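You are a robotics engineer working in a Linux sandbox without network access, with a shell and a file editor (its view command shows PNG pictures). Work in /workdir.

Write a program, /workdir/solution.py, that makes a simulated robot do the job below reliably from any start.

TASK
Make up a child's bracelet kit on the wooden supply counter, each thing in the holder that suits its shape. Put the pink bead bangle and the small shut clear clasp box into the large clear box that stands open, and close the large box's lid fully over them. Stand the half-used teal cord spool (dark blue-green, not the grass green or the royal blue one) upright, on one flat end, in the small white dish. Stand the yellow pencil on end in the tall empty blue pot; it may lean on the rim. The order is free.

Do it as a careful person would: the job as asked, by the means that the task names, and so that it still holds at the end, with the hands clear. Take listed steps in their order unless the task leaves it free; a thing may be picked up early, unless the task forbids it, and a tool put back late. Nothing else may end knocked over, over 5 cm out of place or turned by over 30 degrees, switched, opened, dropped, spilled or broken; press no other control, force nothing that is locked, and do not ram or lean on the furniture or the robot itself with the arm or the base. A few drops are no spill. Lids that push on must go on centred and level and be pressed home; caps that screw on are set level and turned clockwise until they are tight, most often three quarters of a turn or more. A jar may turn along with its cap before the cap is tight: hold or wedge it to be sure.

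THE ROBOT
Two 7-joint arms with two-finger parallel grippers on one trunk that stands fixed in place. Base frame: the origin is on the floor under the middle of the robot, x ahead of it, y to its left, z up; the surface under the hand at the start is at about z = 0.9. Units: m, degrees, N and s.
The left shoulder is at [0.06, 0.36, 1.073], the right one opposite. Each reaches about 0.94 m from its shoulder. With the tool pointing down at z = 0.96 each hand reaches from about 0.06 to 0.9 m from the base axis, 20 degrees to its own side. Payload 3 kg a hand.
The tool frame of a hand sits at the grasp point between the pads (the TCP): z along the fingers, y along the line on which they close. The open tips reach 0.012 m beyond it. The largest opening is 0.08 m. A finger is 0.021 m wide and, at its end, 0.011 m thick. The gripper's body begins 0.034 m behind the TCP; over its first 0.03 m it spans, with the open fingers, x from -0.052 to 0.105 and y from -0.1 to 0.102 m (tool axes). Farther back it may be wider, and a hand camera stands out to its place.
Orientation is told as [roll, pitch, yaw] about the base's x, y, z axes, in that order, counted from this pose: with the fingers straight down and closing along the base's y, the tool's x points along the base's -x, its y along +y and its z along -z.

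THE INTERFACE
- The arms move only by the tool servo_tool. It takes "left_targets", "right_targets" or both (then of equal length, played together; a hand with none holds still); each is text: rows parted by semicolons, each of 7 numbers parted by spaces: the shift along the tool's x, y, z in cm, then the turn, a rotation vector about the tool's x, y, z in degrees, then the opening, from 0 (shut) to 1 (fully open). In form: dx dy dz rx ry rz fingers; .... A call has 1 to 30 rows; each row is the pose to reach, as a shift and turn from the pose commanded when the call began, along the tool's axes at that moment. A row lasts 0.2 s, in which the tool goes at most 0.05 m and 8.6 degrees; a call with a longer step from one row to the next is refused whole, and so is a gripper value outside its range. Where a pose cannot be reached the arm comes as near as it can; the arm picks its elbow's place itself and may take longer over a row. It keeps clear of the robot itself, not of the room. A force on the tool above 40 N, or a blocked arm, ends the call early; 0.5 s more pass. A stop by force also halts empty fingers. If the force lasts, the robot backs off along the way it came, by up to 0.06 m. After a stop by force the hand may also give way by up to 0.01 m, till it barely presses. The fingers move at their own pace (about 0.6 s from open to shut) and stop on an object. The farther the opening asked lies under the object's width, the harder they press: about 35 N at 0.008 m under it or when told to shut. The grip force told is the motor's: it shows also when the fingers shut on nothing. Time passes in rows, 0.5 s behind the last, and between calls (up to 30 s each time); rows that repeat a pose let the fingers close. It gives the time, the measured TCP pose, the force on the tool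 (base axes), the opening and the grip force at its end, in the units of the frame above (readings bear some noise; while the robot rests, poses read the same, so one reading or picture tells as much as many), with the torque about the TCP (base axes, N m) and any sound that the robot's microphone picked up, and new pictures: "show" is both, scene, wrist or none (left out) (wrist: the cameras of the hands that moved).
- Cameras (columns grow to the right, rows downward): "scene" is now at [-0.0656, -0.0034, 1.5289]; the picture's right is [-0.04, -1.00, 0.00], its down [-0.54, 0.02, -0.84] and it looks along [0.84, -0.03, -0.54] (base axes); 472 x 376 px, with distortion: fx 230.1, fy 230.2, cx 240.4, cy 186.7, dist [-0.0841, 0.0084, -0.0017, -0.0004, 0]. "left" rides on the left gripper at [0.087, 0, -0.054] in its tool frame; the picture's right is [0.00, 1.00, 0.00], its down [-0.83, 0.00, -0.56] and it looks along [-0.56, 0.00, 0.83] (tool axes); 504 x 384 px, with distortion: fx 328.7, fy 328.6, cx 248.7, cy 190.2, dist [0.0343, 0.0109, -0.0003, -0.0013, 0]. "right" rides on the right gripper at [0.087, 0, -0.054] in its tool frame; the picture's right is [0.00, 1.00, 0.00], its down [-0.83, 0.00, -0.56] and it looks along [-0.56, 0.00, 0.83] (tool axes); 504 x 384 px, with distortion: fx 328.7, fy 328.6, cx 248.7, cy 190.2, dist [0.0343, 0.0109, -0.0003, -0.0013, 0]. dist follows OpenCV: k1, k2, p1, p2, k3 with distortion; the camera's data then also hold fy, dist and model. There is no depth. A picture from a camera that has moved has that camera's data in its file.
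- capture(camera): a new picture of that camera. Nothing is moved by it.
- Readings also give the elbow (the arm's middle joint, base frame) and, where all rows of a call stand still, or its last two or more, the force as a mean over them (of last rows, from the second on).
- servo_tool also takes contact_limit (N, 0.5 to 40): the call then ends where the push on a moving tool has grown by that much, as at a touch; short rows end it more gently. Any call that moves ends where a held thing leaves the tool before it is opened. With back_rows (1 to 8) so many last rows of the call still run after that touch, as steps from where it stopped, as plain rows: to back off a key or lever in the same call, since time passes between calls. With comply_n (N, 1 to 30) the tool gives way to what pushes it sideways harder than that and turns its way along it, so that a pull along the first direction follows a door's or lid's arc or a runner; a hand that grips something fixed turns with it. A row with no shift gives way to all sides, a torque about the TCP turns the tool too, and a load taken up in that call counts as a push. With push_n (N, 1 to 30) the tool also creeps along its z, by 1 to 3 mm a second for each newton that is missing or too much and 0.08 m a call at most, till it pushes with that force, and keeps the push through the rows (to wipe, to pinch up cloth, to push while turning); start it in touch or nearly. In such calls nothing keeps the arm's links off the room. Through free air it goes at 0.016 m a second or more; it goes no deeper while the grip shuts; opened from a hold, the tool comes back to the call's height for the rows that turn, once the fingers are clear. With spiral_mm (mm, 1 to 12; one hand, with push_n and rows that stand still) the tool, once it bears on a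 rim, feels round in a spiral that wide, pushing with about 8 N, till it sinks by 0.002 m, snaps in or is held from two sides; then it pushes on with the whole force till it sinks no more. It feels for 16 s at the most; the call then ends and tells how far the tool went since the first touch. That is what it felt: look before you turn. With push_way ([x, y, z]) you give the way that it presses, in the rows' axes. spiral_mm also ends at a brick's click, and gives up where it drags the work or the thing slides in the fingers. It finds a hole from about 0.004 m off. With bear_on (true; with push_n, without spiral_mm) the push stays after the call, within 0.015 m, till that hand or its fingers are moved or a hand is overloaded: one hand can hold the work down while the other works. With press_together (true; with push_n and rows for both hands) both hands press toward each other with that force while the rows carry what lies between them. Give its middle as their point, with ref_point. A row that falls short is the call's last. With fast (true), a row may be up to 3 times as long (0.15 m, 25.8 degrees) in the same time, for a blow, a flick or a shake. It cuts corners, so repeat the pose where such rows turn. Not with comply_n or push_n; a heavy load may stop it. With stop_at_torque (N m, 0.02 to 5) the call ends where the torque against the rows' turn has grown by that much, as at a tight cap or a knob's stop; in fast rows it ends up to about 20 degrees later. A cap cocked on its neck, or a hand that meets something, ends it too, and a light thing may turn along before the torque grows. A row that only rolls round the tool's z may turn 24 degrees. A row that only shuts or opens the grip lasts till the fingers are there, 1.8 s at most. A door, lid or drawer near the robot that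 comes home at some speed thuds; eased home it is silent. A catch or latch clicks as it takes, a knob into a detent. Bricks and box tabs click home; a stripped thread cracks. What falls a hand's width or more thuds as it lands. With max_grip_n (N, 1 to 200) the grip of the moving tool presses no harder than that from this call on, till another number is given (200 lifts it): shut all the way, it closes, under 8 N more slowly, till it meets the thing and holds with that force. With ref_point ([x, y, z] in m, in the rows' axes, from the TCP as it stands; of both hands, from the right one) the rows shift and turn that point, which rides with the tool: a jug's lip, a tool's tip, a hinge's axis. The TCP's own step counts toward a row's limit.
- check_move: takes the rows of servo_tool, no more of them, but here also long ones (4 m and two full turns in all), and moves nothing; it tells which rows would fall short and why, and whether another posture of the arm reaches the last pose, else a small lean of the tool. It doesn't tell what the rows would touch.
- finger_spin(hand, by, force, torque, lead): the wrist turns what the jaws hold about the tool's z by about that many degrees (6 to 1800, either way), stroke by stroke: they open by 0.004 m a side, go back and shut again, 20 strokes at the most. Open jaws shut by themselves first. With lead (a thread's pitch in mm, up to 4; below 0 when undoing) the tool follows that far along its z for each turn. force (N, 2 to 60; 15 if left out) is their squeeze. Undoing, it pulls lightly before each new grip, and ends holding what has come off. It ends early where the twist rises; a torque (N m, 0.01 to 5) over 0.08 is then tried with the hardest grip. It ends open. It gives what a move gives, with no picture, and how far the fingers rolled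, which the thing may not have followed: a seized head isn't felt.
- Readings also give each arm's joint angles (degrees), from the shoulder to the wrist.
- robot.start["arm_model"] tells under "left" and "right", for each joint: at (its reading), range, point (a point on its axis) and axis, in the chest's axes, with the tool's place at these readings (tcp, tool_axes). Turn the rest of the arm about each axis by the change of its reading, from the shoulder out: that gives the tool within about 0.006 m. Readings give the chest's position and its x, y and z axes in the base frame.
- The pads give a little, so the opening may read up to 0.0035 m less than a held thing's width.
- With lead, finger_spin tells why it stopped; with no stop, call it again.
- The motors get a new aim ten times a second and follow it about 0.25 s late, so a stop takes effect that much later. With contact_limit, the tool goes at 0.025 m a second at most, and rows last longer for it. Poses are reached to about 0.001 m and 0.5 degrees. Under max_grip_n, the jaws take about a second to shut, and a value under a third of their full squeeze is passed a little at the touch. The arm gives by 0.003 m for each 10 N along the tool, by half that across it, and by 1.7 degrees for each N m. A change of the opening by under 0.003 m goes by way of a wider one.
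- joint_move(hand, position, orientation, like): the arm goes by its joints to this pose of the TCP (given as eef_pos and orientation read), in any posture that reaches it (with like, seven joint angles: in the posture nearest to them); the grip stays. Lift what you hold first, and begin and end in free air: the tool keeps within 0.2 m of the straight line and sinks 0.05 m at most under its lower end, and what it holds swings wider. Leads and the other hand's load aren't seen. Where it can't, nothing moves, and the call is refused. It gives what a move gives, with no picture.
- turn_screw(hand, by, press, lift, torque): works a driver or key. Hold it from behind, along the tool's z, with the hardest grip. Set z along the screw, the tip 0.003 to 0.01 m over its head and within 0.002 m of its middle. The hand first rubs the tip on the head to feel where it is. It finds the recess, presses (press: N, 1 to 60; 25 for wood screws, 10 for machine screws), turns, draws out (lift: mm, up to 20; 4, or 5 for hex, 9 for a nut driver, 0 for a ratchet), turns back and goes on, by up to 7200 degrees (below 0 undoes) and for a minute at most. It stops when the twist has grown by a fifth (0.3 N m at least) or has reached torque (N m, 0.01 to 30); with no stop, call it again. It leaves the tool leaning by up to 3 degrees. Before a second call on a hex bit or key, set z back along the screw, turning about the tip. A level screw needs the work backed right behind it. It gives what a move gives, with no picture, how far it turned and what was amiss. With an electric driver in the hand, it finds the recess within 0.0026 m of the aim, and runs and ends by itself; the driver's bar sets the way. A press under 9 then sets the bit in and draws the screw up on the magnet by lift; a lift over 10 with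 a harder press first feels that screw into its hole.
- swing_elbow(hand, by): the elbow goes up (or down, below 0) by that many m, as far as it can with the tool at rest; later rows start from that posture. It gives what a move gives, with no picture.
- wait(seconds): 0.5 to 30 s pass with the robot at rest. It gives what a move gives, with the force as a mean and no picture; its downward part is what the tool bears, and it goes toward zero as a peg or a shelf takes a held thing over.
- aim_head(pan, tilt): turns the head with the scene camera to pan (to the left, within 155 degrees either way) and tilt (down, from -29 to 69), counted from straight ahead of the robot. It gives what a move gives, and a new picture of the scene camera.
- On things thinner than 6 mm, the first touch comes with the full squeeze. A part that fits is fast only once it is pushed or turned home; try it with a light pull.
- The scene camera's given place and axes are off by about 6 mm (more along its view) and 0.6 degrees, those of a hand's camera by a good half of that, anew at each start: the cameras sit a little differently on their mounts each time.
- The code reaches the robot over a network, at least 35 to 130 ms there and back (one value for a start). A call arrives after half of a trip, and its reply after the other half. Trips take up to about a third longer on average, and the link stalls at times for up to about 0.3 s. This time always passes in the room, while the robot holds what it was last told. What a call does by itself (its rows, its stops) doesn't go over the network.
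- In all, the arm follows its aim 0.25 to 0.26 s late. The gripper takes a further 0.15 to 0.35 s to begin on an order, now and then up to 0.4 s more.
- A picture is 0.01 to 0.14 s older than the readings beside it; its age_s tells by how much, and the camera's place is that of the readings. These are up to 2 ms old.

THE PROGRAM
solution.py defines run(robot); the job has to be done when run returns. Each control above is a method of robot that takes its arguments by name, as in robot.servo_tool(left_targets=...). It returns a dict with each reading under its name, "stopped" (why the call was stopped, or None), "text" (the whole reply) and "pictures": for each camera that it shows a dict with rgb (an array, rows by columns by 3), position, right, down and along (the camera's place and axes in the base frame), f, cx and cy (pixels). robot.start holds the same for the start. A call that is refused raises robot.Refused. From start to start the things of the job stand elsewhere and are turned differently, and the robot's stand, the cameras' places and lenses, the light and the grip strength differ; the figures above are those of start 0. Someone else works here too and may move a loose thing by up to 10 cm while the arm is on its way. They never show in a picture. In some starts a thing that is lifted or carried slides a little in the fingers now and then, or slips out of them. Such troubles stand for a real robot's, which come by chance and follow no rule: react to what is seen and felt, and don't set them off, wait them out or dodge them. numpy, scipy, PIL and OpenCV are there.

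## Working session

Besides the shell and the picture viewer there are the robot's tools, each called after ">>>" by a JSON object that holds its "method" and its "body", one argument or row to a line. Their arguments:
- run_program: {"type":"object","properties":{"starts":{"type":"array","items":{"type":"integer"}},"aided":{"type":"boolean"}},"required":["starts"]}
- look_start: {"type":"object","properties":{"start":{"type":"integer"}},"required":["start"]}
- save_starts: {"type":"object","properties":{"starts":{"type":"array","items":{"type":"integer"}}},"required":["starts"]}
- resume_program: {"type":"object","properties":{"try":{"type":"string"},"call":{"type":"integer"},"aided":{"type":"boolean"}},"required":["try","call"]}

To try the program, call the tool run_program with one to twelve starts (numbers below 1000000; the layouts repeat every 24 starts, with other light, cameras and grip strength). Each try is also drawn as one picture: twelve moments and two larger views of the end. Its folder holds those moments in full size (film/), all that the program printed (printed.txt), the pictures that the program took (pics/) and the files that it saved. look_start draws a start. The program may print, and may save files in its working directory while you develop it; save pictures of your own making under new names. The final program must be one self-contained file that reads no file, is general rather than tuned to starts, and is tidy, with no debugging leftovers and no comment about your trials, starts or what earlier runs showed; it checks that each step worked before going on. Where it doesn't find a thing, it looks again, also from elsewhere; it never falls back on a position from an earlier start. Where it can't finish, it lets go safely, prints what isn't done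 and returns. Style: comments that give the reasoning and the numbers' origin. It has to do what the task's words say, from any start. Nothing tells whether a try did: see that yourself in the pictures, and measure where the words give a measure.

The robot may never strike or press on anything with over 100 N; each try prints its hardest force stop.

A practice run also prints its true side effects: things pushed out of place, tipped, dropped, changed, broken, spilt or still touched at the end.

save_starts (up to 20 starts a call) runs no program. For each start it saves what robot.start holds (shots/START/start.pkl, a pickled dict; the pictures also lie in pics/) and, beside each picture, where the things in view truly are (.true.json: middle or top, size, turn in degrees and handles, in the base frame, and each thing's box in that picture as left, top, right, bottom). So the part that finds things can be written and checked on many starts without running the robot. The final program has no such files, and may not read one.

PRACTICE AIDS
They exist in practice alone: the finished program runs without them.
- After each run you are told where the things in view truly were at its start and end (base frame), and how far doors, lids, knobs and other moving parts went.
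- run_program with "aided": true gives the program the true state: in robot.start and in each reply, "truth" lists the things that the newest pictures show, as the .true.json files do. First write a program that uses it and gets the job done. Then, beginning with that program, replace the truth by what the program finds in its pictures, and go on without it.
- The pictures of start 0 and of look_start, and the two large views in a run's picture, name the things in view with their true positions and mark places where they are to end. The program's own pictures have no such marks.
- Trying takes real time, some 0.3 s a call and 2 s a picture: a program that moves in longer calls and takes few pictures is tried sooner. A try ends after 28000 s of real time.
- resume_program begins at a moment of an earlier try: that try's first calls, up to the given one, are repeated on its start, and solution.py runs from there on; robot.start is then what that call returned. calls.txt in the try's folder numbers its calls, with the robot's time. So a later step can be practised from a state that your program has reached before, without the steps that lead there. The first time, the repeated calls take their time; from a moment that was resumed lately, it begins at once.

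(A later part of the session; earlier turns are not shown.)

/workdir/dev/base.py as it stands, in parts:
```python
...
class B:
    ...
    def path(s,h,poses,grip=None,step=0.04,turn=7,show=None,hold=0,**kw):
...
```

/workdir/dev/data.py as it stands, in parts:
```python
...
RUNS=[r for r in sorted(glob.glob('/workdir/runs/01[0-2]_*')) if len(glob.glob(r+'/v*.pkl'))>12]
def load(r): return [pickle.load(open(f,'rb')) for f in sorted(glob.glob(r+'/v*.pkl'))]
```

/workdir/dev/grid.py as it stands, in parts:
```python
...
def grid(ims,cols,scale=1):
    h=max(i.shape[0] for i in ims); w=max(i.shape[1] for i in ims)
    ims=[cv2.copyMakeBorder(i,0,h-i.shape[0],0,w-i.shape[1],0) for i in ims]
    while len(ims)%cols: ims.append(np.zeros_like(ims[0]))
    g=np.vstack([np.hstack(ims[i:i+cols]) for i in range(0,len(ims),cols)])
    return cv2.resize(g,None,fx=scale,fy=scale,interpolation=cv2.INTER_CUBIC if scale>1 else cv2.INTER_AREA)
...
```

```bash
cd /workdir; cat src/4_plan.py
```

```text
# ----------------------------------------------------------------- what is in the way

def tube(foot, top, height, base=0.0, centre=(0.0, 0.0), stretch=1.0):
    """Points about 1 cm apart on the wall of a round thing."""
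    shares = np.linspace(0, 1, int(height / 0.014) + 2)
    count = int(2 * np.pi * max(foot, top) * max(stretch, 1) / 0.011) + 4
    return np.vstack([circle(foot + s * (top - foot), base + s * height, count, centre, stretch)
                      for s in shares])


def plate(a, b, c):
    """Points about 1 cm apart on the rectangle with corners a, b (next to a) and c (next to a)."""
    a, b, c = (np.asarray(v, float) for v in (a, b, c))
    u, v = (np.linspace(0, 1, int(np.linalg.norm(e - a) / 0.011) + 2) for e in (b, c))
    return (a + u[:, None, None] * (b - a) + v[None, :, None] * (c - a)).reshape(-1, 3)


def lid_points(angle):
    x = BOX[0] / 2
    # The catch's tab stands out 1 cm from the inner side of the free edge.
    tab = line(on_lid(-0.015, BOX[1], angle, -0.01), on_lid(0.015, BOX[1], angle, -0.01), 4)
    return np.vstack([plate(on_lid(-x, 0, angle, 0.002), on_lid(x, 0, angle, 0.002),
                            on_lid(-x, BOX[1], angle, 0.002)), tab])


def box_walls():
    x, y, z = BOX * [0.5, 0.5, 1]
    ends = [(-x, -y), (x, -y), (x, y), (-x, y)]
    return np.vstack([plate((*a, z), (*b, z), (*a, 0.008)) for a, b in zip(ends, ends[1:] + ends)])


def top_face(half):
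    return plate(half * [-1, -1, 2], half * [1, -1, 2], half * [-1, 1, 2])


# Each thing as points in its own frame.  The lamp's shade hangs 0.175 m before its foot.
BODIES = {
    "box": box_walls(),
    "clasp": top_face(HALF["clasp"]),
    "bangle": circle(RING_R + 0.003, BEAD, 20),
    "spool": tube(SPOOL_R, SPOOL_R, SPOOL_H),
    "dish": tube(0.033, DISH_R, DISH_H),
    "pencil": top_face(HALF["pencil"]),
    "pot": tube(POT_FOOT_R, POT_R, POT_H),
    "jar": np.vstack([tube(0.038, 0.038, 0.102), circle(0.02, 0.102, 10)]),
    "bottle": np.vstack([tube(0.032, 0.032, 0.16, stretch=1.8), tube(0.022, 0.022, 0.11, 0.16, stretch=2.7)]),
    "lamp": np.vstack([tube(0.078, 0.07, 0.022), line((0, 0, 0.02), (0.05, 0, 0.28), 20),
                       line((0.05, 0, 0.28), (-0.12, 0, 0.42), 15), tube(0.075, 0.04, 0.16, 0.3, (-0.175, 0))]),
}

HEIGHTS = TABLE + np.array([0.0, 0.09, 0.125, 0.16, 0.2, 0.24, 0.29, 0.35])


def find_route(arm, start, end, cloud, width, hold=None):
    """The lowest clear way between two poses, as a list of poses, or None.

    Low ways come first, so that a thing which slips has not far to fall.  Besides rising,
    a way may draw back toward the robot, which gives reach and leads round tall things.
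    """
    def gap(pose):
        return arm.clearance(pose, cloud, width, hold)

    # 2.5 cm covers the errors of sight and of following; close by the ends less has to do.
    ends = [(p, gap(p) - 0.003) for p in (start, end)]

    def is_clear(pose):
        need = min(0.025, *(g + 0.15 * np.linalg.norm((pose - p) * [1, 1, 1, .002, .002, .002])
                            for p, g in ends))
        near_start = np.linalg.norm(pose[:3] - start[:3]) < 0.03
        return (near_start or np.isfinite(arm.strain(pose))) and gap(pose) >= need

    def via(pose, height, back=0.0, ease=0.0):
        turned = pose + ease * (start + end - 2 * pose)
        return np.array([max(pose[0] - back, min(pose[0], 0.55)), pose[1], max(pose[2], height), *turned[3:]])

    tried = {}

    def leg_is_clear(a, b):
        key = (a.tobytes(), b.tobytes())
        if key not in tried:
            tried[key] = all(is_clear(p) for p in blend(a, b, 0.025, 12))
        return tried[key]

    ways = itertools.product(HEIGHTS, (0.0, 0.07, 0.15, 0.26), (0.0, 0.4), (False, True), (False, True))
    for height, back, ease, rise_first, sink_last in sorted(ways, key=lambda w: w[0] + 0.4 * w[1] + 0.1 * w[2]):
        way = [start]
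        for pose in ([via(start, height)] * rise_first + [via(p, height, back, ease) for p in (start, end)]
                     + [via(end, height)] * sink_last + [end]):
            if np.abs(pose - way[-1]).max() > 1e-6:
                way.append(pose)
        if all(leg_is_clear(a, b) for a, b in zip(way, way[1:])):
            return way[1:] or [end]
    return None


def cheapest(options, cloud, width):
    """Yields the feasible ones of (cost, arm, poses, extra), the best first.

    The arm's strain and the want of room add to the cost.  As they only ever add, they are
    worked out for an option only when it has come to the front of the queue.
    """
    queue = [(option[0], number, "strain") for number, option in enumerate(options)]
    heapq.heapify(queue)
    while queue:
        cost, number, lacking = heapq.heappop(queue)
        _, arm, poses, extra = options[number]
        if not lacking:
            yield cost, arm, poses, extra
            continue
        worst = 0.0
        for pose in reversed(poses):
            if lacking == "strain":
                worst = max(worst, arm.strain(pose))
            else:
                # Sight is good to some 3 mm from close by.
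                gap = arm.clearance(pose, cloud, width)
                worst = max(worst, 4 * max(0, 1 - gap / 0.025) ** 2 if gap >= 0.004 else np.inf)
            if worst == np.inf:
                break
        else:
            heapq.heappush(queue, (cost + worst, number, "room" if lacking == "strain" else ""))


# -------------------------------------------------------------------- grips and goals

# The thing's width between the pads, the opening to come down with, and the squeeze.
Grip = namedtuple("Grip", "cost point tool hold width opening force")
# Where a thing's middle and axes are to be, and how high over that the hand comes in.
Goal = namedtuple("Goal", "cost point axes lift")


def pitched(yaw, pitch):
    """Tool axes with level pads; a pitch above 0 lowers the camera's side of the hand."""
    return rot(z=yaw) @ rot(y=-pitch) @ DOWN


def tip_height(pitch):
    """How high the grasp point is when a corner of the fingertips is 1 mm over the counter."""
    a = np.radians(abs(pitch))
    return TIP * np.cos(a) + FINGER_HALF * np.sin(a) + 0.001


def grip_on(name, frame, cost, point, yaw, pitch, width, opening, force, lying=np.eye(3)):
    """A grip given in a frame that stands on the counter under the thing's middle."""
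    tool = pitched(yaw, pitch)
    middle = UP * (np.abs(lying[2]) @ HALF[name])
    hold = Hold(name, (middle - point) @ tool, tool.T @ lying)
    return Grip(cost + abs(pitch) / 30, at_spot(frame, point), rot(z=frame[2]) @ tool, hold,
                width, opening, force)


def grips_for(name, spot):
    """All the ways to take hold of a thing that lies at this spot."""
    yaws = range(0, 360, 15)
    if name == "clasp":
        # Across its width; only where that fails across its length, which leaves 6 mm a side.
        # 15 N hold it and do not spring its lid.
        for yaw, pitch, slide in itertools.product((0, 180), (0, 8, -8, 16, -16, 24, -24, -31, -38), (0, 0.012, -0.012)):
            point = np.array([slide, 0, tip_height(pitch)])
            yield grip_on(name, spot, 40 * abs(slide), point, yaw, pitch, CLASP[1], 0.068, 15)
            if not slide:
                yield grip_on(name, spot, 1.0, point, yaw + 90, pitch, CLASP[0], OPENING, 15)
    elif name == "bangle":
        # One finger inside the ring and one outside: so it can be laid close to a wall.
        for yaw, pitch, side in itertools.product(yaws, (0, 10, -10, 22, -22, -34), (1, -1)):
            point = np.array([0, side * RING_R, tip_height(pitch)])
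            yield grip_on(name, (*spot[:2], yaw), 0, point, 0, pitch, BEAD, 0.036, 20)
    elif name == "spool":
        # By its upper flange, so that the fingers stay over the rim of the dish.
        for yaw, pitch in itertools.product(yaws, (0, 12, -12, 22, -22, -32, -42)):
            point = np.array([0, 0, SPOOL_H - 0.002])
            yield grip_on(name, (*spot[:2], yaw), 0, point, 0, pitch, 2 * SPOOL_R, OPENING, 20)
    else:
        # Near the end that will be on top, the fingers slanting toward the other one: the
        # hand then stays over the pot's rim and need not be laid flat.  The frame's x points
        # to the end that will go down.
        for end, back, slant, yaw in itertools.product((0, 180), (0.06, 0.045), (0, 12, 24), (0, 180)):
            point = np.array([-back, 0, tip_height(slant)])
            yield grip_on(name, (*spot[:2], spot[2] + end), (24 - 2 * slant) / 30 + 20 * (0.06 - back) + 1.6 - end / 225,
                          point, yaw, slant if yaw == 0 else -slant, PENCIL_D, 0.036, 25)


def goals_for(hold, spot, free_end):
    """Where the held thing may be set down in its holder, which stands at this spot."""
    turn = rot(z=spot[2])
    if hold.name in ("clasp", "bangle"):
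        # The hand's long body has to run along the hinge, the camera away from the lid, and the
        # fingers' thick roots need 3 cm to the end walls: so both grasp points lie near the
        # middle, a little to the front.  A thing may land slightly tipped; it then settles.
        for flip, skew, tip in itertools.product((90, -90), (0, 7, -7, 14, -14, 21, -21), (0, 4, -4, 8, -8, 12, -12)):
            lying = rot(x=tip) @ rot(z=flip + skew)
            tool = lying @ hold.axes.T
            if tool[1, 0] > -0.7 or (hold.name == "bangle" and (tool @ hold.point)[0] * free_end < 0):
                continue
            x = -0.008 * free_end if hold.name == "clasp" else 0.033 * free_end
            depth = HALF[hold.name][0] if hold.name in ROUND else np.abs(lying[1]) @ HALF[hold.name]
            for spare, fall, more in ((0.010, 0.0, 0.0), (0.006, 0.0, 0.3), (0.006, 0.01, 1.5), (0.014, 0.01, 1.5)):
                z = BOX_FLOOR + fall + np.abs(lying[2]) @ HALF[hold.name]
                yield Goal(abs(skew) / 14 + abs(tip) / 10 + more, at_spot(spot, [x, depth + spare - BOX_INNER, z]),
                           turn @ lying, 0.055 - fall)
    elif hold.name == "spool":
        point = at_spot(spot, [0, 0, DISH_FLOOR + SPOOL_H / 2])
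        for yaw in range(0, 360, 12):
            yield Goal(0, point, rot(z=yaw), 0.075)
    else:
        # Leaning 11 degrees toward the nearest piece of the rim and 7 mm short of it: let go,
        # it only nods onto the rim, and stands too steep for its foot to slide away.
        for toward, spin in itertools.product(range(0, 360, 45), range(0, 360, 20)):
            standing = rot(z=toward) @ rot(y=11) @ rot(z=spin) @ rot(y=90)
            foot = at_spot((*spot[:2], toward), [0.026, 0, 0.004])
            slant = np.degrees(np.arccos(-(standing @ hold.axes.T)[2, 2]))
            if slant < 85:
                yield Goal(slant / 60, foot - standing[:, 0] * PENCIL_L / 2, standing, POT_H + 0.02)
```

```bash
cd /workdir; cat src/5_job.py
```

```text
# ------------------------------------------------------------------------------ the job

Plan = namedtuple("Plan", "arm grip start pose aside give")
NAMES = {"clasp": "the clasp box is not in the large box", "bangle": "the bangle is not in the large box",
         "lid": "the large box is not shut", "spool": "the spool does not stand in the dish",
         "pencil": "the pencil does not stand in the pot"}


class Job:
    def __init__(self, robot):
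        self.robot = robot
        self.arms = [Arm(robot, "right"), Arm(robot, "left")]
        self.sight = Sight(robot)
        self.at = self.sight.at

    # ---- the room

    def cloud(self, without=(), give=0.0):
        """Points on all that is known to stand on the counter, the lid opened further by give."""
        parts = [np.array([[0.0, 0.0, 0.0]])]
        held = [arm.hold.name for arm in self.arms if arm.hold]
        for name, spot in self.at.items():
            if name in without or name in held:
                continue
            if name == "pencil" and self.is_done("pencil"):
                parts.append(at_spot(self.at["pot"], tube(POT_R, POT_R + 0.03, 0.065, POT_H)))
            else:
                parts.append(at_spot(spot, BODIES[name]))
        if "box" in self.at and "lid" not in without:
            parts.append(at_spot(self.at["box"], lid_points(self.sight.lid + give)))
        return np.vstack(parts)

    def is_done(self, step):
        """Whether the step holds, by what was last seen."""
        if step == "lid":
            return "box" in self.at and self.sight.lid < 3
        if step not in self.at or HOLDER[step] not in self.at:
            return False
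        x, y = seen_from(self.at[HOLDER[step]], self.at[step])
        if HOLDER[step] == "box":
            return abs(x) < 0.056 and abs(y) < 0.036
        return np.hypot(x, y) < (0.016 if step == "spool" else POT_R)

    def free_end(self):
        """The end of the large box (+1 or -1 along its x) that is left for the bangle."""
        for name, sign in (("clasp", -1), ("bangle", 1)):
            if self.is_done(name):
                return sign if seen_from(self.at["box"], self.at[name])[0] > 0 else -sign
        shoulder = min((arm.shoulder for arm in self.arms), key=lambda s: abs(s[1] - self.at["box"][1]))
        return 1 if seen_from(self.at["box"], shoulder)[0] > 0 else -1

    # ---- moving about

    def travel(self, arm, pose, opening=None):
        """Goes to a pose by a clear way; tells whether it arrived."""
        width = max(arm.width, opening or 0)
        way = find_route(arm, arm.aim, pose, self.cloud(), width, arm.hold)
        return bool(way) and arm.move(way, opening, step=0.025 if arm.hold else 0.035)

    def park(self, arm):
        return np.linalg.norm(arm.aim[:3] - arm.home[:3]) < 0.02 or self.travel(arm, arm.home)

    def withdraw(self, arm, way):
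        """Goes back the way it came, out of a tight place, until there is a clear way on."""
        for pose in reversed(way):
            if find_route(arm, arm.aim, arm.home, self.cloud(), arm.width):
                return
            log('withdraw', pose)
            arm.move([pose])

    def use(self, arm):
        for other in self.arms:
            if other is not arm and not other.hold:
                self.park(other)

    def look(self, arm, *names):
        return self.sight.look(arm, names)

    def survey(self, names):
        views = []
        for arm in self.arms:
            if arm.hold:
                continue
            self.use(arm)
            side = np.sign(arm.shoulder[1])
            for x, y in ((0.42, 0.40), (0.55, 0.40), (0.58, 0.14), (0.42, 0.14)) if side < 0 else ((0.42, 0.30), (0.56, 0.24), (0.46, 0.04)):
                if self.travel(arm, np.array([x, side * y, TABLE + 0.35, 0, 0, 0]), OPENING):
                    views.append(self.sight.take(arm))
        return self.sight.find(views, names)

    # ---- planning

    def places(self, arm, hold, goals, width, cloud, count):
        """The best (cost, arm, [pose above, pose of release], goal) for a held thing."""
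        options = []
        for goal in goals:
            tool = goal.axes @ hold.axes.T
            for pose in arm.poses(goal.point - tool @ hold.point, tool):
                options.append((goal.cost, arm, [shifted(pose, goal.lift * UP), pose], goal))
        return list(itertools.islice(cheapest(options, cloud, width + 0.006), count))

    def goals(self, hold):
        return list(goals_for(hold, self.at[HOLDER[hold.name]], self.free_end()))

    def stops(self, name):
        """Places to put a thing down on the way: on bare wood, in easy reach, well off all else."""
        others, stops = self.cloud([name])[:, :2], []
        holder = self.at[HOLDER[name]]
        for x, y in itertools.product(np.arange(0.5, 0.76, 0.04), np.arange(-0.44, 0.33, 0.04)):
            room = np.hypot(*(others - [x, y]).T).min()
            if room > HALF[name][0] + 0.035 and self.sight.is_bare(x, y, HALF[name][0] + 0.03):
                stops.append((20 * max(0, 0.13 - room) + 4 * np.hypot(x - holder[0], y - holder[1]), x, y))
        # Best turned as it is to lie in its holder.
        return [Goal(cost + abs(wrap(turn, 180)) / 60, np.array([x, y, TABLE + HALF[name][2]]),
                     rot(z=holder[2] + 90 + turn), 0.05)
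                for cost, x, y in sorted(stops)[:8] for turn in range(0, 360, 30)]

    def plan(self, name, aside=False, give=0.0):
        """The best hand and grip to bring a thing to its holder, or to a stop on the way."""
        cloud, kinds = self.cloud([name]), {}
        there_cloud = self.cloud([name] + ["dish"] * (name == "spool" and not aside), give)
        stops = self.stops(name) if aside else None
        for grip in grips_for(name, self.at[name]):
            for arm in self.arms:
                kind = (arm.side, *np.round(grip.hold.point, 4), *np.round(grip.hold.axes, 2).ravel())
                for pose, (run_up, more) in itertools.product(arm.poses(grip.point, grip.tool), ((0.08, 0), (0.045, 1))):
                    kinds.setdefault(kind, []).append((grip.cost + more, arm, [backed(pose, run_up), pose], grip))
        pairs = []
        for options in kinds.values():
            arm, grip = options[0][1], options[0][3]
            takes = list(itertools.islice(cheapest(options, cloud, grip.opening), 4))
            puts = takes and self.places(arm, grip.hold, stops or self.goals(grip.hold), grip.width, there_cloud, 4)
            for (cost, _, take, grip), (more, _, put, _) in itertools.product(takes, puts):
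                turning = abs(take[1][3] - put[1][3]) / 150 + abs(take[1][3] - arm.aim[3]) / 500
                pairs.append((cost + more + turning, arm, grip, take, put))
        for cost, arm, grip, take, put in sorted(pairs, key=lambda p: p[0])[:25]:
            lifted = shifted(take[1], 0.035 * UP)
            there = find_route(arm, arm.aim, take[0], self.cloud(), grip.opening)
            carry = there and find_route(arm, lifted, put[0], self.cloud([name], give), grip.width, grip.hold)
            if carry:
                self.use(arm)
                if arm.reaches(there + [take[1], lifted] + carry + [put[1]]):
                    log('plan', name, aside, give, arm.side, round(cost, 1), take[1], put[1], 'h %.2f' % max(p[2] for p in carry), 'gap', [int(1000*min(arm.clearance(p, cloud, w) for p in ps)) for ps, w in ((take, grip.opening), (put, grip.width+0.006))], 'spare', [int(1000*min(arm.skeleton(p)[4] for p in ps)) for ps in (take, put)])
                    return Plan(arm, grip, *take, aside, give)
                log('check_move refuses', take[1], put[1], arm.why)
        return None

    def choose(self, name):
        return self.plan(name) or (HOLDER[name] == "box" and self.plan(name, give=12.0)) or self.plan(name, aside=True)

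    # ---- picking up and setting down

    def pick(self, name, plan):
        """Grips a thing and lifts it; tells whether it is held."""
        arm, grip, pose = plan.arm, plan.grip, plan.pose
        planned = self.at[name].copy()
        if not self.travel(arm, plan.start, grip.opening):
            return False
        # Someone may move the thing while the arm is on its way: it is looked at from 8 cm
        # and again with the fingertips just over it.  If it has gone far, the plan is void.
        for distance in (0.03, None):
            if not self.look(arm, name):
                return False
            now = self.at[name]
            if np.hypot(*(now - planned)[:2]) > 0.015 or abs(wrap(now[2] - planned[2])) > 12:
                return False
            pose = following(plan.pose, planned, now)
            if distance and not arm.move([backed(pose, distance)], step=0.02):
                return False
        arm.move([backed(pose, 0.022)], rest=0)
        if name == "spool":
            blocked = arm.feel(pose)
        else:
            # Flat things need the tips right down on the counter, which is felt for.
            met = arm.feel(backed(pose, -0.006))
            blocked = met and arm.aim[2] > pose[2] + 0.003
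            if not blocked:
                pose[2] = arm.aim[2] + 0.001 if met else arm.aim[2]
                arm.move([pose], rest=0)
        if not blocked:
            arm.set_fingers(0.0, max_grip_n=grip.force)
            log('grip', name, arm.width, arm.measured(), pose)
            # The pads give by up to 3.5 mm.
            if -0.0045 < arm.width - grip.width < 0.0045:
                arm.hold = grip.hold
                arm.move([shifted(pose, 0.035 * UP)], step=0.015)
                if self.still_holds(arm, grip.width):
                    return True
            arm.set_fingers(grip.opening)
        arm.move([shifted(pose, plan.start[:3] - plan.pose[:3])], step=0.02)
        self.look(arm, name)
        return False

    def still_holds(self, arm, width):
        if arm.hold and arm.width < width - 0.005:
            print(f"The {arm.hold.name} slipped out of the fingers.")
            log('SLIP', arm.measured(), arm.reading['stopped'], arm.reading['text'].split('chest axes')[1][60:], [l for l in arm.reading['text'].split(chr(10)) if 'sound' in l or 'hear' in l])
            name, arm.hold = arm.hold.name, None
            self.robot.wait(seconds=2)
            self.look(arm, name)
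            self.at.pop(name, None)
        return bool(arm.hold)

    def put(self, name, plan):
        """Brings the held thing to its place and lets go; tells whether it got there."""
        arm, width, holder = plan.arm, plan.grip.width, HOLDER[name]
        for attempt in range(6):
            aside = plan.aside or attempt >= 4
            cloud = self.cloud(give=plan.give)
            options = self.places(arm, arm.hold, self.stops(name) if aside else self.goals(arm.hold), width,
                                  self.cloud(["dish"] * (name == "spool" and not aside), plan.give), 8)
            for _, _, (above, pose), goal in sorted(options, key=lambda o: o[0] + abs(o[2][1][3] - arm.aim[3]) / 150):
                way = find_route(arm, arm.aim, above, cloud, width, arm.hold)
                if way and arm.reaches(way + [pose]):
                    break
            else:
                continue
            arrived = arm.move(way, step=0.025)
            log('carried', name, arrived, arm.width, arm.reading['stopped'])
            if not self.still_holds(arm, width):
                return False
            if not arrived:
                continue
            if not aside:
                planned = self.at[holder].copy()
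                if not self.look(arm, holder):
                    continue
                now = self.at[holder]
                if np.hypot(*(now - planned)[:2]) > 0.012 or abs(wrap(now[2] - planned[2])) > 6:
                    continue
                above, pose = following(above, planned, now), following(pose, planned, now)
            arm.move([above, shifted(pose, 0.045 * UP)], step=0.02, rest=0)
            met = arm.feel(shifted(pose, -0.004 * UP))
            if not self.still_holds(arm, width):
                return False
            log('down', name, met, arm.aim, pose)
            if arm.aim[2] > pose[2] + 0.014:
                arm.move([above], step=0.02)
                continue
            arm.move([shifted(arm.aim, 0.001 * UP)], rest=0)
            pose = arm.aim
            arm.set_fingers(min(arm.width + (0.008 if name != 'pencil' else 0.03), OPENING))
            arm.hold = None
            if name == "pencil" and not aside:
                arm.move([backed(pose, 0.06)], step=0.015)
            else:
                arm.move([shifted(pose, 0.022 * UP)], step=0.01, rest=0)
                if name == "clasp" and not aside:
                    self.push_clasp(arm, pose)
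                arm.move([shifted(above, 0.0 * UP)], step=0.02)
            self.look(arm, name)
            self.withdraw(arm, way)
            return True
        return False

    def push_clasp(self, arm, pose):
        """Slides the clasp box along to the end of the large box, to make room for the bangle."""
        box = self.at["box"]
        way = -self.free_end() * rot(z=box[2])[:, 0]
        middle = shifted(pose, -seen_from(box, pose)[0] * rot(z=box[2])[:, 0])
        middle[2] = TABLE + BOX_FLOOR + tip_height(np.hypot(*pose[4:])) + 0.002
        behind = shifted(middle, -0.035 * way)
        arm.move([shifted(behind, 0.02 * UP)], 0.0, rest=2)
        if not arm.feel(behind):
            arm.feel(shifted(middle, 0.013 * way), 4.0)
        arm.move([shifted(arm.aim, -0.005 * way)], rest=0)

    def bring(self, name):
        staged = 0
        for attempt in range(8):
            missing = [n for n in (name, HOLDER[name]) if n not in self.at]
            if missing and not self.survey(missing):
                continue
            if self.is_done(name):
                return True
            plan = self.choose(name)
            staged += bool(plan and plan.aside)
            if not plan or staged > 3:
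                return False
            if self.pick(name, plan):
                self.put(name, plan)
        return self.is_done(name)

    # ---- the lid

    def plan_lid(self):
        """The hand, its way there and its poses along the lid's arc."""
        box, lid = self.at["box"], self.sight.lid
        angles = [lid, *np.linspace(lid, 10, int(lid / 12) + 2)]
        cloud, options = self.cloud(["lid"]), []
        for arm, x, radius, lean in itertools.product(self.arms, (0, 0.035, -0.035), (0.092, 0.1), (0, 12, 24, 34, 44)):
            tips = [at_spot(box, on_lid(x, radius, a, 0.016)) for a in angles]
            tips[0] = tips[0] + 0.018 * rot(z=box[2])[:, 1]
            for yaw in range(0, 360, 20):
                tool = rot(z=arm.heading(box)) @ rot(y=-lean) @ rot(z=yaw) @ DOWN
                for first in arm.poses(tips[0] - TIP * tool[:, 2], tool):
                    poses = [shifted(first, tip - tips[0]) for tip in tips]
                    cost = lean / 20 + 10 * abs(x) + 70 * radius + abs(first[3] - arm.aim[3]) / 200
                    options.append((cost, arm, [shifted(first, 0.035 * UP), first, poses[len(poses) // 2], poses[-1]], poses))
        lids = [at_spot(box, lid_points(a)) for a in angles]
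        for _, arm, (above, *_), poses in cheapest(options, cloud, 0.0):
            # Only the fingers may touch the lid as it turns.
            if all(arm.clearance(p, points, 0.0, fingers=False) > 0.012 for p, points in zip(poses, lids)):
                way = find_route(arm, arm.aim, above, self.cloud(), OPENING)
                if way:
                    self.use(arm)
                    if arm.reaches(way + poses):
                        log('lid', arm.side, poses[0], 'spare %.3f' % min(arm.skeleton(p)[4] for p in [above] + poses))
                        return arm, way, poses
        return None

    def shut_lid(self):
        """Tips the lid over with the shut fingers, follows it down and presses it home."""
        plan = self.plan_lid()
        if not plan:
            return False
        arm, way, poses = plan
        arm.move(way, 0.0)
        self.look(arm, "box")
        arm.move([poses[0]], step=0.02)
        arm.move(poses[1:], step=0.02, rest=0)
        arm.feel(shifted(poses[-1], -0.04 * UP), 6.0)
        log('pressed', arm.aim)
        arm.move([backed(arm.aim, 0.1)], OPENING)
        self.look(arm, "box")
        return self.is_done("lid")

    def work(self):
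        self.survey(list(BODIES))
        for step in ("clasp", "bangle", "lid", "spool", "pencil"):
            ok = self.shut_lid() if step == "lid" else self.bring(step)
            log('STEP', step, ok)
            if not ok: print('FAILED', step)
        for arm in self.arms:
            self.park(arm)


def run(robot):
    Job(robot).work()
```

```bash
cd /workdir; cat dev/aided_sight.py dev/data.py dev/cam.py dev/grid.py dev/offplan.py dev/base.py dev/lay.py; ls runs; ls shots/0 shots/0/pics
```

```text
import pickle, time
np.set_printoptions(precision=3, suppress=True, linewidth=200)
def log(*a): print(*a,file=open('log.txt','a'))
TN={'box':'card box','clasp':'clasp box','bangle':'bead bangle','spool':'half-used cord spool','dish':'sorting dish','pencil':'pencil','pot':'spare tool pot'}
class Sight:
    def __init__(s,robot):
        s.robot=robot; s.at={}; s.lid=100; s.T={}; s.n=0; s.upd(robot.start)
    def upd(s,o):
        for t in o['truth']:
            old=s.T.get(t['name'])
            if old and t['name']!='lobster clasp' and t['name']!='cord spool' and 'size' in t and np.linalg.norm(np.subtract(old['centre'],t['centre']))>0.004: log('     ~',t['name'],old['centre'],t['centre'],t['yaw'],t['tilt'])
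            s.T[t['name']]=t
        lob=[t['tilt'] for t in o['truth'] if t['name']=='lobster clasp']
        if lob and max(lob)>25 and not getattr(s,'lob',0): s.lob=1; log('     LOBSTER',lob)
    def take(s,arm):
        o=s.robot.capture(camera=arm.side); s.upd(o)
        if arm.hold and TN[arm.hold.name] in [t['name'] for t in o['truth']]:
            t=s.T[TN[arm.hold.name]]; m=arm.measured(); c=np.array(t['centre'])+[0,0,0.0035*(arm.hold.name=='clasp')]
            log('     HELD',arm.hold.name,np.round(1000*((c-m[:3])@axes(m)-arm.hold.point)),'tilt',t['tilt'],'dz %.3f'%(t['foot_top_z'][1]-t['foot_top_z'][0]),'want %.3f'%(2*np.abs((axes(m)@arm.hold.axes)[2])@HALF[arm.hold.name]))
        pickle.dump(dict(pic=o['pictures'][arm.side],pose=arm.measured(),width=arm.width,hold=arm.hold and tuple(arm.hold),side=arm.side,T=dict(s.T),now=[t['name'] for t in o['truth']],tag=getattr(s,'tag','survey')),open('v%02d.pkl'%s.n,'wb')); s.n+=1
    def set(s,n):
        if n in TN:
            t=s.T[TN[n]]; old=s.at.get(n)
            s.at[n]=np.array([*t['centre'][:2],t['yaw'] if n in('box','clasp','pencil') else 0])
            if old is not None and np.hypot(*(old-s.at[n])[:2])>0.004: log('  moved',n,old,s.at[n],t['tilt'],t['foot_top_z'])
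            if n=='box': s.lid=s.T['card box lid']['now']
    def look(s,arm,names):
        s.tag=names; s.take(arm); s.tag='survey'
        for n in names: s.set(n)
        return True
    def find(s,views,names):
        for n in names: s.set(n)
        b=np.array(s.T['spray bottle']['centre'][:2] if 'spray bottle' in s.T else np.add(s.T['spray bottle trigger']['centre'][:2],[0.006,-0.036]) if 'spray bottle trigger' in s.T else np.add(s.T['bead jar lid']['centre'][:2],[0.02,-0.55])); s.off=b-[0.82,-0.34]
        s.at['bottle']=np.array([*b,10]); s.at['jar']=np.array([*(s.off+[0.8,0.21]),0]); s.at['lamp']=np.array([*(s.off+[0.87,-0.71]),0])
        return True
    def is_bare(s,x,y,r):
        x,y=x-s.off[0],y-s.off[1]
        return x>0.41+r and -0.47+r<y<0.36-r
import pickle,glob,numpy as np,cv2,sys
sys.path.insert(0,'/workdir/dev')
from cam import project
from grid import grid
TN={'box':'card box','clasp':'clasp box','bangle':'bead bangle','spool':'half-used cord spool','dish':'sorting dish','pencil':'pencil','pot':'spare tool pot'}
RUNS=[r for r in sorted(glob.glob('/workdir/runs/01[0-2]_*')) if len(glob.glob(r+'/v*.pkl'))>12]
def load(r): return [pickle.load(open(f,'rb')) for f in sorted(glob.glob(r+'/v*.pkl'))]
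import numpy as np,cv2,json
def project(c,P):
    P=np.asarray(P,float)-np.array(c['position']); z=P@np.array(c['along']); x=P@np.array(c['right'])/z; y=P@np.array(c['down'])/z
    k1,k2,p1,p2,k3=c['dist']; r2=x*x+y*y; s=1+k1*r2+k2*r2*r2
    return np.stack([c['f']*(x*s+2*p1*x*y+p2*(r2+2*x*x))+c['cx'],c['fy']*(y*s+p1*(r2+2*y*y)+2*p2*x*y)+c['cy']],-1)
import sys,cv2,numpy as np
def grid(ims,cols,scale=1):
    h=max(i.shape[0] for i in ims); w=max(i.shape[1] for i in ims)
    ims=[cv2.copyMakeBorder(i,0,h-i.shape[0],0,w-i.shape[1],0) for i in ims]
    while len(ims)%cols: ims.append(np.zeros_like(ims[0]))
    g=np.vstack([np.hstack(ims[i:i+cols]) for i in range(0,len(ims),cols)])
    return cv2.resize(g,None,fx=scale,fy=scale,interpolation=cv2.INTER_CUBIC if scale>1 else cv2.INTER_AREA)
if __name__=='__main__':
    out,cols,scale=sys.argv[1],int(sys.argv[2]),float(sys.argv[3])
    ims=[]
    for f in sys.argv[4:]:
        i=cv2.imread(f); cv2.putText(i,f.split('/')[-1][:-4],(3,12),0,0.4,(0,0,255),1); ims.append(i)
    cv2.imwrite(out,grid(ims,cols,scale))
import sys,pickle,json,time,numpy as np
sys.path.insert(0,'/workdir'); import solution as S
np.set_printoptions(precision=2,suppress=True,linewidth=200)
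TN={'box':'card box','clasp':'clasp box','bangle':'bead bangle','spool':'half-used cord spool','dish':'sorting dish','pencil':'pencil','pot':'spare tool pot'}
OFF={0:(0,0),1:(.05,0),2:(0,-.05),3:(.05,0),4:(0,0),5:(.05,.05),6:(.05,0),7:(0,0),8:(.05,0),9:(.1,0),10:(.05,0),11:(.1,0),12:(0,0),13:(.05,0),14:(.05,0),15:(.1,0),16:(.1,0),17:(0,.05),18:(.05,.05),19:(.05,-.05),20:(0,.05),21:(.05,0),22:(0,0),23:(.05,-.05)}
class R: pass
S.Arm.reaches=lambda s,p:True
S.Job.use=lambda s,a:None
S.log=lambda *a:print('   ',*a)
def job(s):
    r=R(); r.start=pickle.load(open(f'/workdir/shots/{s}/start.pkl','rb')); th={}
    for c in ['scene','left','right']:
        for t in json.load(open(f'/workdir/shots/{s}/pics/000_{c}.true.json'))['things']: th[t['name']]=t
    r.start['truth']=list(th.values())
    j=S.Job(r); off=np.array(OFF[s])
    for n,t in TN.items(): j.at[n]=np.array([*th[t]['centre'][:2],th[t]['yaw'] if n in('box','clasp','pencil') else 0])
    j.at['bottle']=np.array([*(off+[.82,-.34]),10]); j.at['jar']=np.array([*(off+[0.8,0.21]),0]); j.at['lamp']=np.array([*(off+[0.87,-0.71]),0])
    j.sight.off=off; j.sight.lid=100
    j.sight.is_bare=lambda x,y,r: x-off[0]>0.41+r and -0.47+r<y-off[1]<0.36-r
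    for a in j.arms: a.aim=np.array([0.42,np.copysign(.3,a.shoulder[1]),1.25,0,0,0])
    return j
if __name__=='__main__':
  for s in map(int,sys.argv[1:]):
    j=job(s); print(s)
    for n in ('clasp','bangle','spool','pencil'):
        t=time.time(); p=j.choose(n)
        if not p: print('    NO PLAN',n)
        if time.time()-t>4: print('     t=%.1f'%(time.time()-t))
        h=j.at[S.HOLDER[n]]
        j.at[n]=np.array([*S.at_spot(h,[{'clasp':.047,'bangle':-.03}.get(n,0),0,0])[:2],h[2]+90])
        if n=='bangle': j.sight.lid=0
import numpy as np, pickle
from scipy.spatial.transform import Rotation as Rot
R0=np.diag([-1.,1,-1])
def ori(rpy): return Rot.from_euler('xyz',rpy,degrees=True).as_matrix()@R0
def rpy(R): return Rot.from_matrix(R@R0).as_euler('xyz',degrees=True)
def Rz(a): return Rot.from_euler('z',a,degrees=True).as_matrix()
def Ry(a): return Rot.from_euler('y',a,degrees=True).as_matrix()
def tool(yaw,lean=0): return Rz(yaw)@Ry(-lean)@R0   # lean>0: fingers point forward (away from camera side)
class B:
    def __init__(s,robot):
        s.r=robot; s.last=robot.start; s.grip={h:min(1,s.last[h+'_grip_width']/0.08) for h in('left','right')}; s.truth={}
        s.take(robot.start)
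    def take(s,o):
        if 'left_eef_pos' in o: s.last=o
        tr=o.get('truth')
        if tr:
            for t in (tr['things'] if isinstance(tr,dict) else tr): s.truth[t['name']]=t
        return o
    def pose(s,h): return np.array(s.last[h+'_eef_pos']),ori(s.last[h+'_orientation'])
    def path(s,h,poses,grip=None,step=0.04,turn=7,show=None,hold=0,**kw):
        if grip is not None: s.grip[h]=grip
        p,R=s.pose(h); pts=[]
        for q,Q in poses:
            q=np.array(q,float); Q=R if Q is None else Q
            rv=Rot.from_matrix(R.T@Q).as_rotvec()
            n=max(1,int(np.ceil(max(np.linalg.norm(q-p)/step,np.degrees(np.linalg.norm(rv))/turn))))
            for i in range(1,n+1): pts.append((p+(q-p)*i/n,R@Rot.from_rotvec(rv*i/n).as_matrix()))
            p,R=q,Q
        pts+= [pts[-1]]*hold
        while pts:
            ch,pts=pts[:20],pts[20:]
            p,R=s.pose(h)
            rows=';'.join(' '.join('%.3f'%v for v in [*(100*R.T@(q-p)),*Rot.from_matrix(R.T@Q).as_rotvec(degrees=True),s.grip[h]]) for q,Q in ch)
            k=dict(kw); k[h+'_targets']=rows
            if show and not pts: k['show']=show
            o=s.take(s.r.servo_tool(**k))
            if o['stopped']: print('STOP',o['stopped'][:70]); break
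        return o
    def go(s,h,p,R=None,**kw): return s.path(h,[(p,R)],**kw)
import json,sys
TN={'box':'card box','clasp':'clasp box','bangle':'bead bangle','spool':'half-used cord spool','dish':'sorting dish','pencil':'pencil','pot':'spare tool pot','bottle':'spray bottle'}
for s in range(24):
    th={}
    for c in ['scene','left','right']:
        for t in json.load(open(f'shots/{s}/pics/000_{c}.true.json'))['things']: th[t['name']]=t
    print('%2d'%s,' | '.join('%s %.2f %5.2f%s'%(k[:3],*th[v]['centre'][:2],' %4d'%th[v]['yaw'] if k in('box','clasp','pencil') else '') if v in th else k+' -' for k,v in TN.items()))
002_start1
004_start0
005_start0
006_start0
007_start9
008_start9
009_start9
010_start0
010_start3
011_start25
011_start26
011_start28
011_start29
011_start30
011_start31
011_start32
011_start33
012_start25
012_start30
012_start33
012_start34
012_start35
012_start36
012_start37
012_start38
012_start39
012_start40
013_start36
shots/0:
pics
start.pkl

shots/0/pics:
000_left.json
000_left.png
000_left.true.json
000_right.json
000_right.png
000_right.true.json
000_scene.json
000_scene.png
000_scene.true.json
```

```bash
cd /workdir; cat > dev/show.py <<'E'
import sys; sys.path.insert(0,'/workdir/dev')
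from data import *
r=sys.argv[1]; V=load(r); idx=eval(sys.argv[2]) if len(sys.argv)>2 else range(len(V))
ims=[]
for i in idx:
    if i>=len(V): break
    im=np.ascontiguousarray(V[i]['pic']['rgb'][...,::-1]); cv2.putText(im,'%d %s'%(i,V[i]['tag']),(3,14),0,0.5,(0,0,255),1); ims.append(im)
cv2.imwrite('/workdir/dev/g.png',grid(ims,int(sys.argv[3]) if len(sys.argv)>3 else 4,1))
E
python3 dev/show.py runs/012_start37 "range(12)" 4; python3 -c "
import sys; sys.path.insert(0,'dev')
from data import *
print([(r.split('/')[-1],len(glob.glob(r+'/v*.pkl'))) for r in RUNS])
V=load('runs/012_start37'); print({k:(v if k!='rgb' else v.shape) for k,v in V[0]['pic'].items()}); print(V[-1]['T'].keys()); print(V[0]['T'].get('card box'), V[8]['T'].get('card box lid'), V[8]['T'].get('pencil'))
"
```

```text
[('010_start0', 27), ('010_start3', 23), ('011_start25', 39), ('011_start26', 25), ('011_start28', 29), ('011_start29', 25), ('011_start31', 25), ('011_start32', 36), ('012_start25', 30), ('012_start30', 27), ('012_start33', 24), ('012_start34', 25), ('012_start35', 26), ('012_start36', 27), ('012_start37', 27), ('012_start38', 25), ('012_start39', 28), ('012_start40', 25)]
{'position': array([ 0.3343, -0.4023,  1.3045]), 'right': array([-1.e-04,  1.e+00,  6.e-04]), 'down': array([ 8.258e-01, -3.000e-04,  5.640e-01]), 'along': array([ 5.640e-01,  5.000e-04, -8.258e-01]), 'f': 328.7, 'cx': 248.7, 'cy': 190.2, 'fy': 328.6, 'dist': array([ 0.0343,  0.0109, -0.0003, -0.0013,  0.    ]), 'model': 'radial', 'age_s': 0.098, 'rgb': (384, 504, 3)}
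dict_keys(['bead bangle', 'card box', 'clasp box', 'card box lid', 'half-used cord spool', 'sorting dish', 'pencil', 'spare tool pot', 'spray bottle trigger', 'bead jar lid', 'clasp box lid', 'lobster clasp', 'bead jar', 'microfibre cloth', 'spray bottle', 'sponge', 'cord spool', 'grass green cord spool', 'top supply unit drawer', 'second supply unit drawer', 'royal blue cord spool', 'bead tub', 'slop bowl', 'dial', 'session timer'])
{'name': 'card box', 'centre': [0.738, -0.177, 0.918], 'size': [0.15, 0.111, 0.036], 'yaw': -84.0, 'tilt': 0, 'foot_top_z': [0.9, 0.936]} {'name': 'card box lid', 'centre': [0.806, -0.17, 0.991], 'handles': [[0.814, -0.169, 1.046]], 'moves': 'turns', 'axis': [-0.1, 0.99, 0.0], 'pivot': [0.793, -0.172, 0.936], 'now': 100.1, 'shut_open': [0.0, 170.0]} {'name': 'pencil', 'centre': [0.523, 0.298, 0.904], 'size': [0.172, 0.008, 0.008], 'yaw': -101.0, 'tilt': 0, 'foot_top_z': [0.9, 0.908]}
```

View /workdir/dev/g.png

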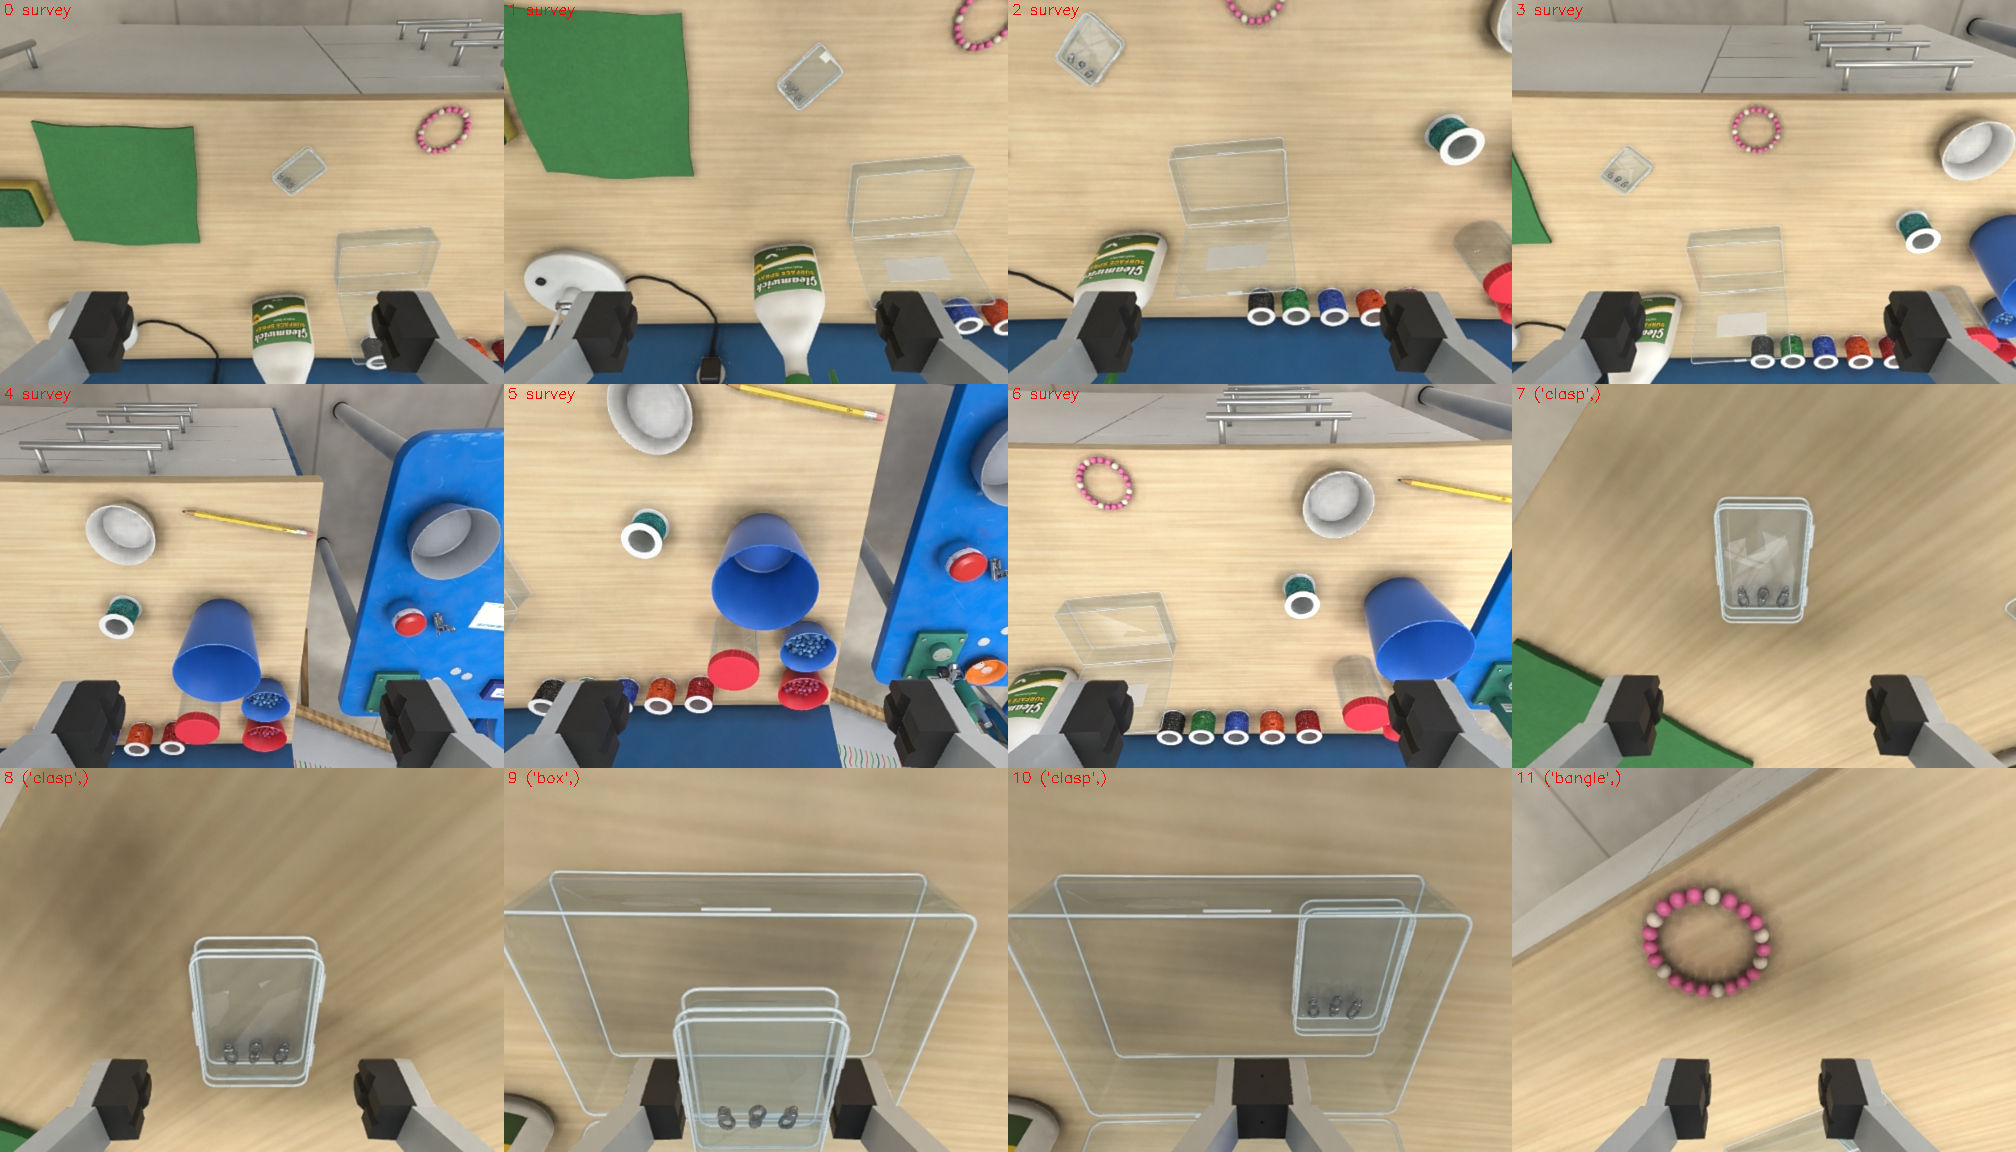

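```bash
cd /workdir; python3 dev/show.py runs/012_start37 "range(12,27)" 4; python3 -c "
import cv2; i=cv2.imread('dev/g.png'); cv2.imwrite('dev/g.png',cv2.resize(i,None,fx=0.8,fy=0.8,interpolation=cv2.INTER_AREA))"
```

```text
(no output)
```

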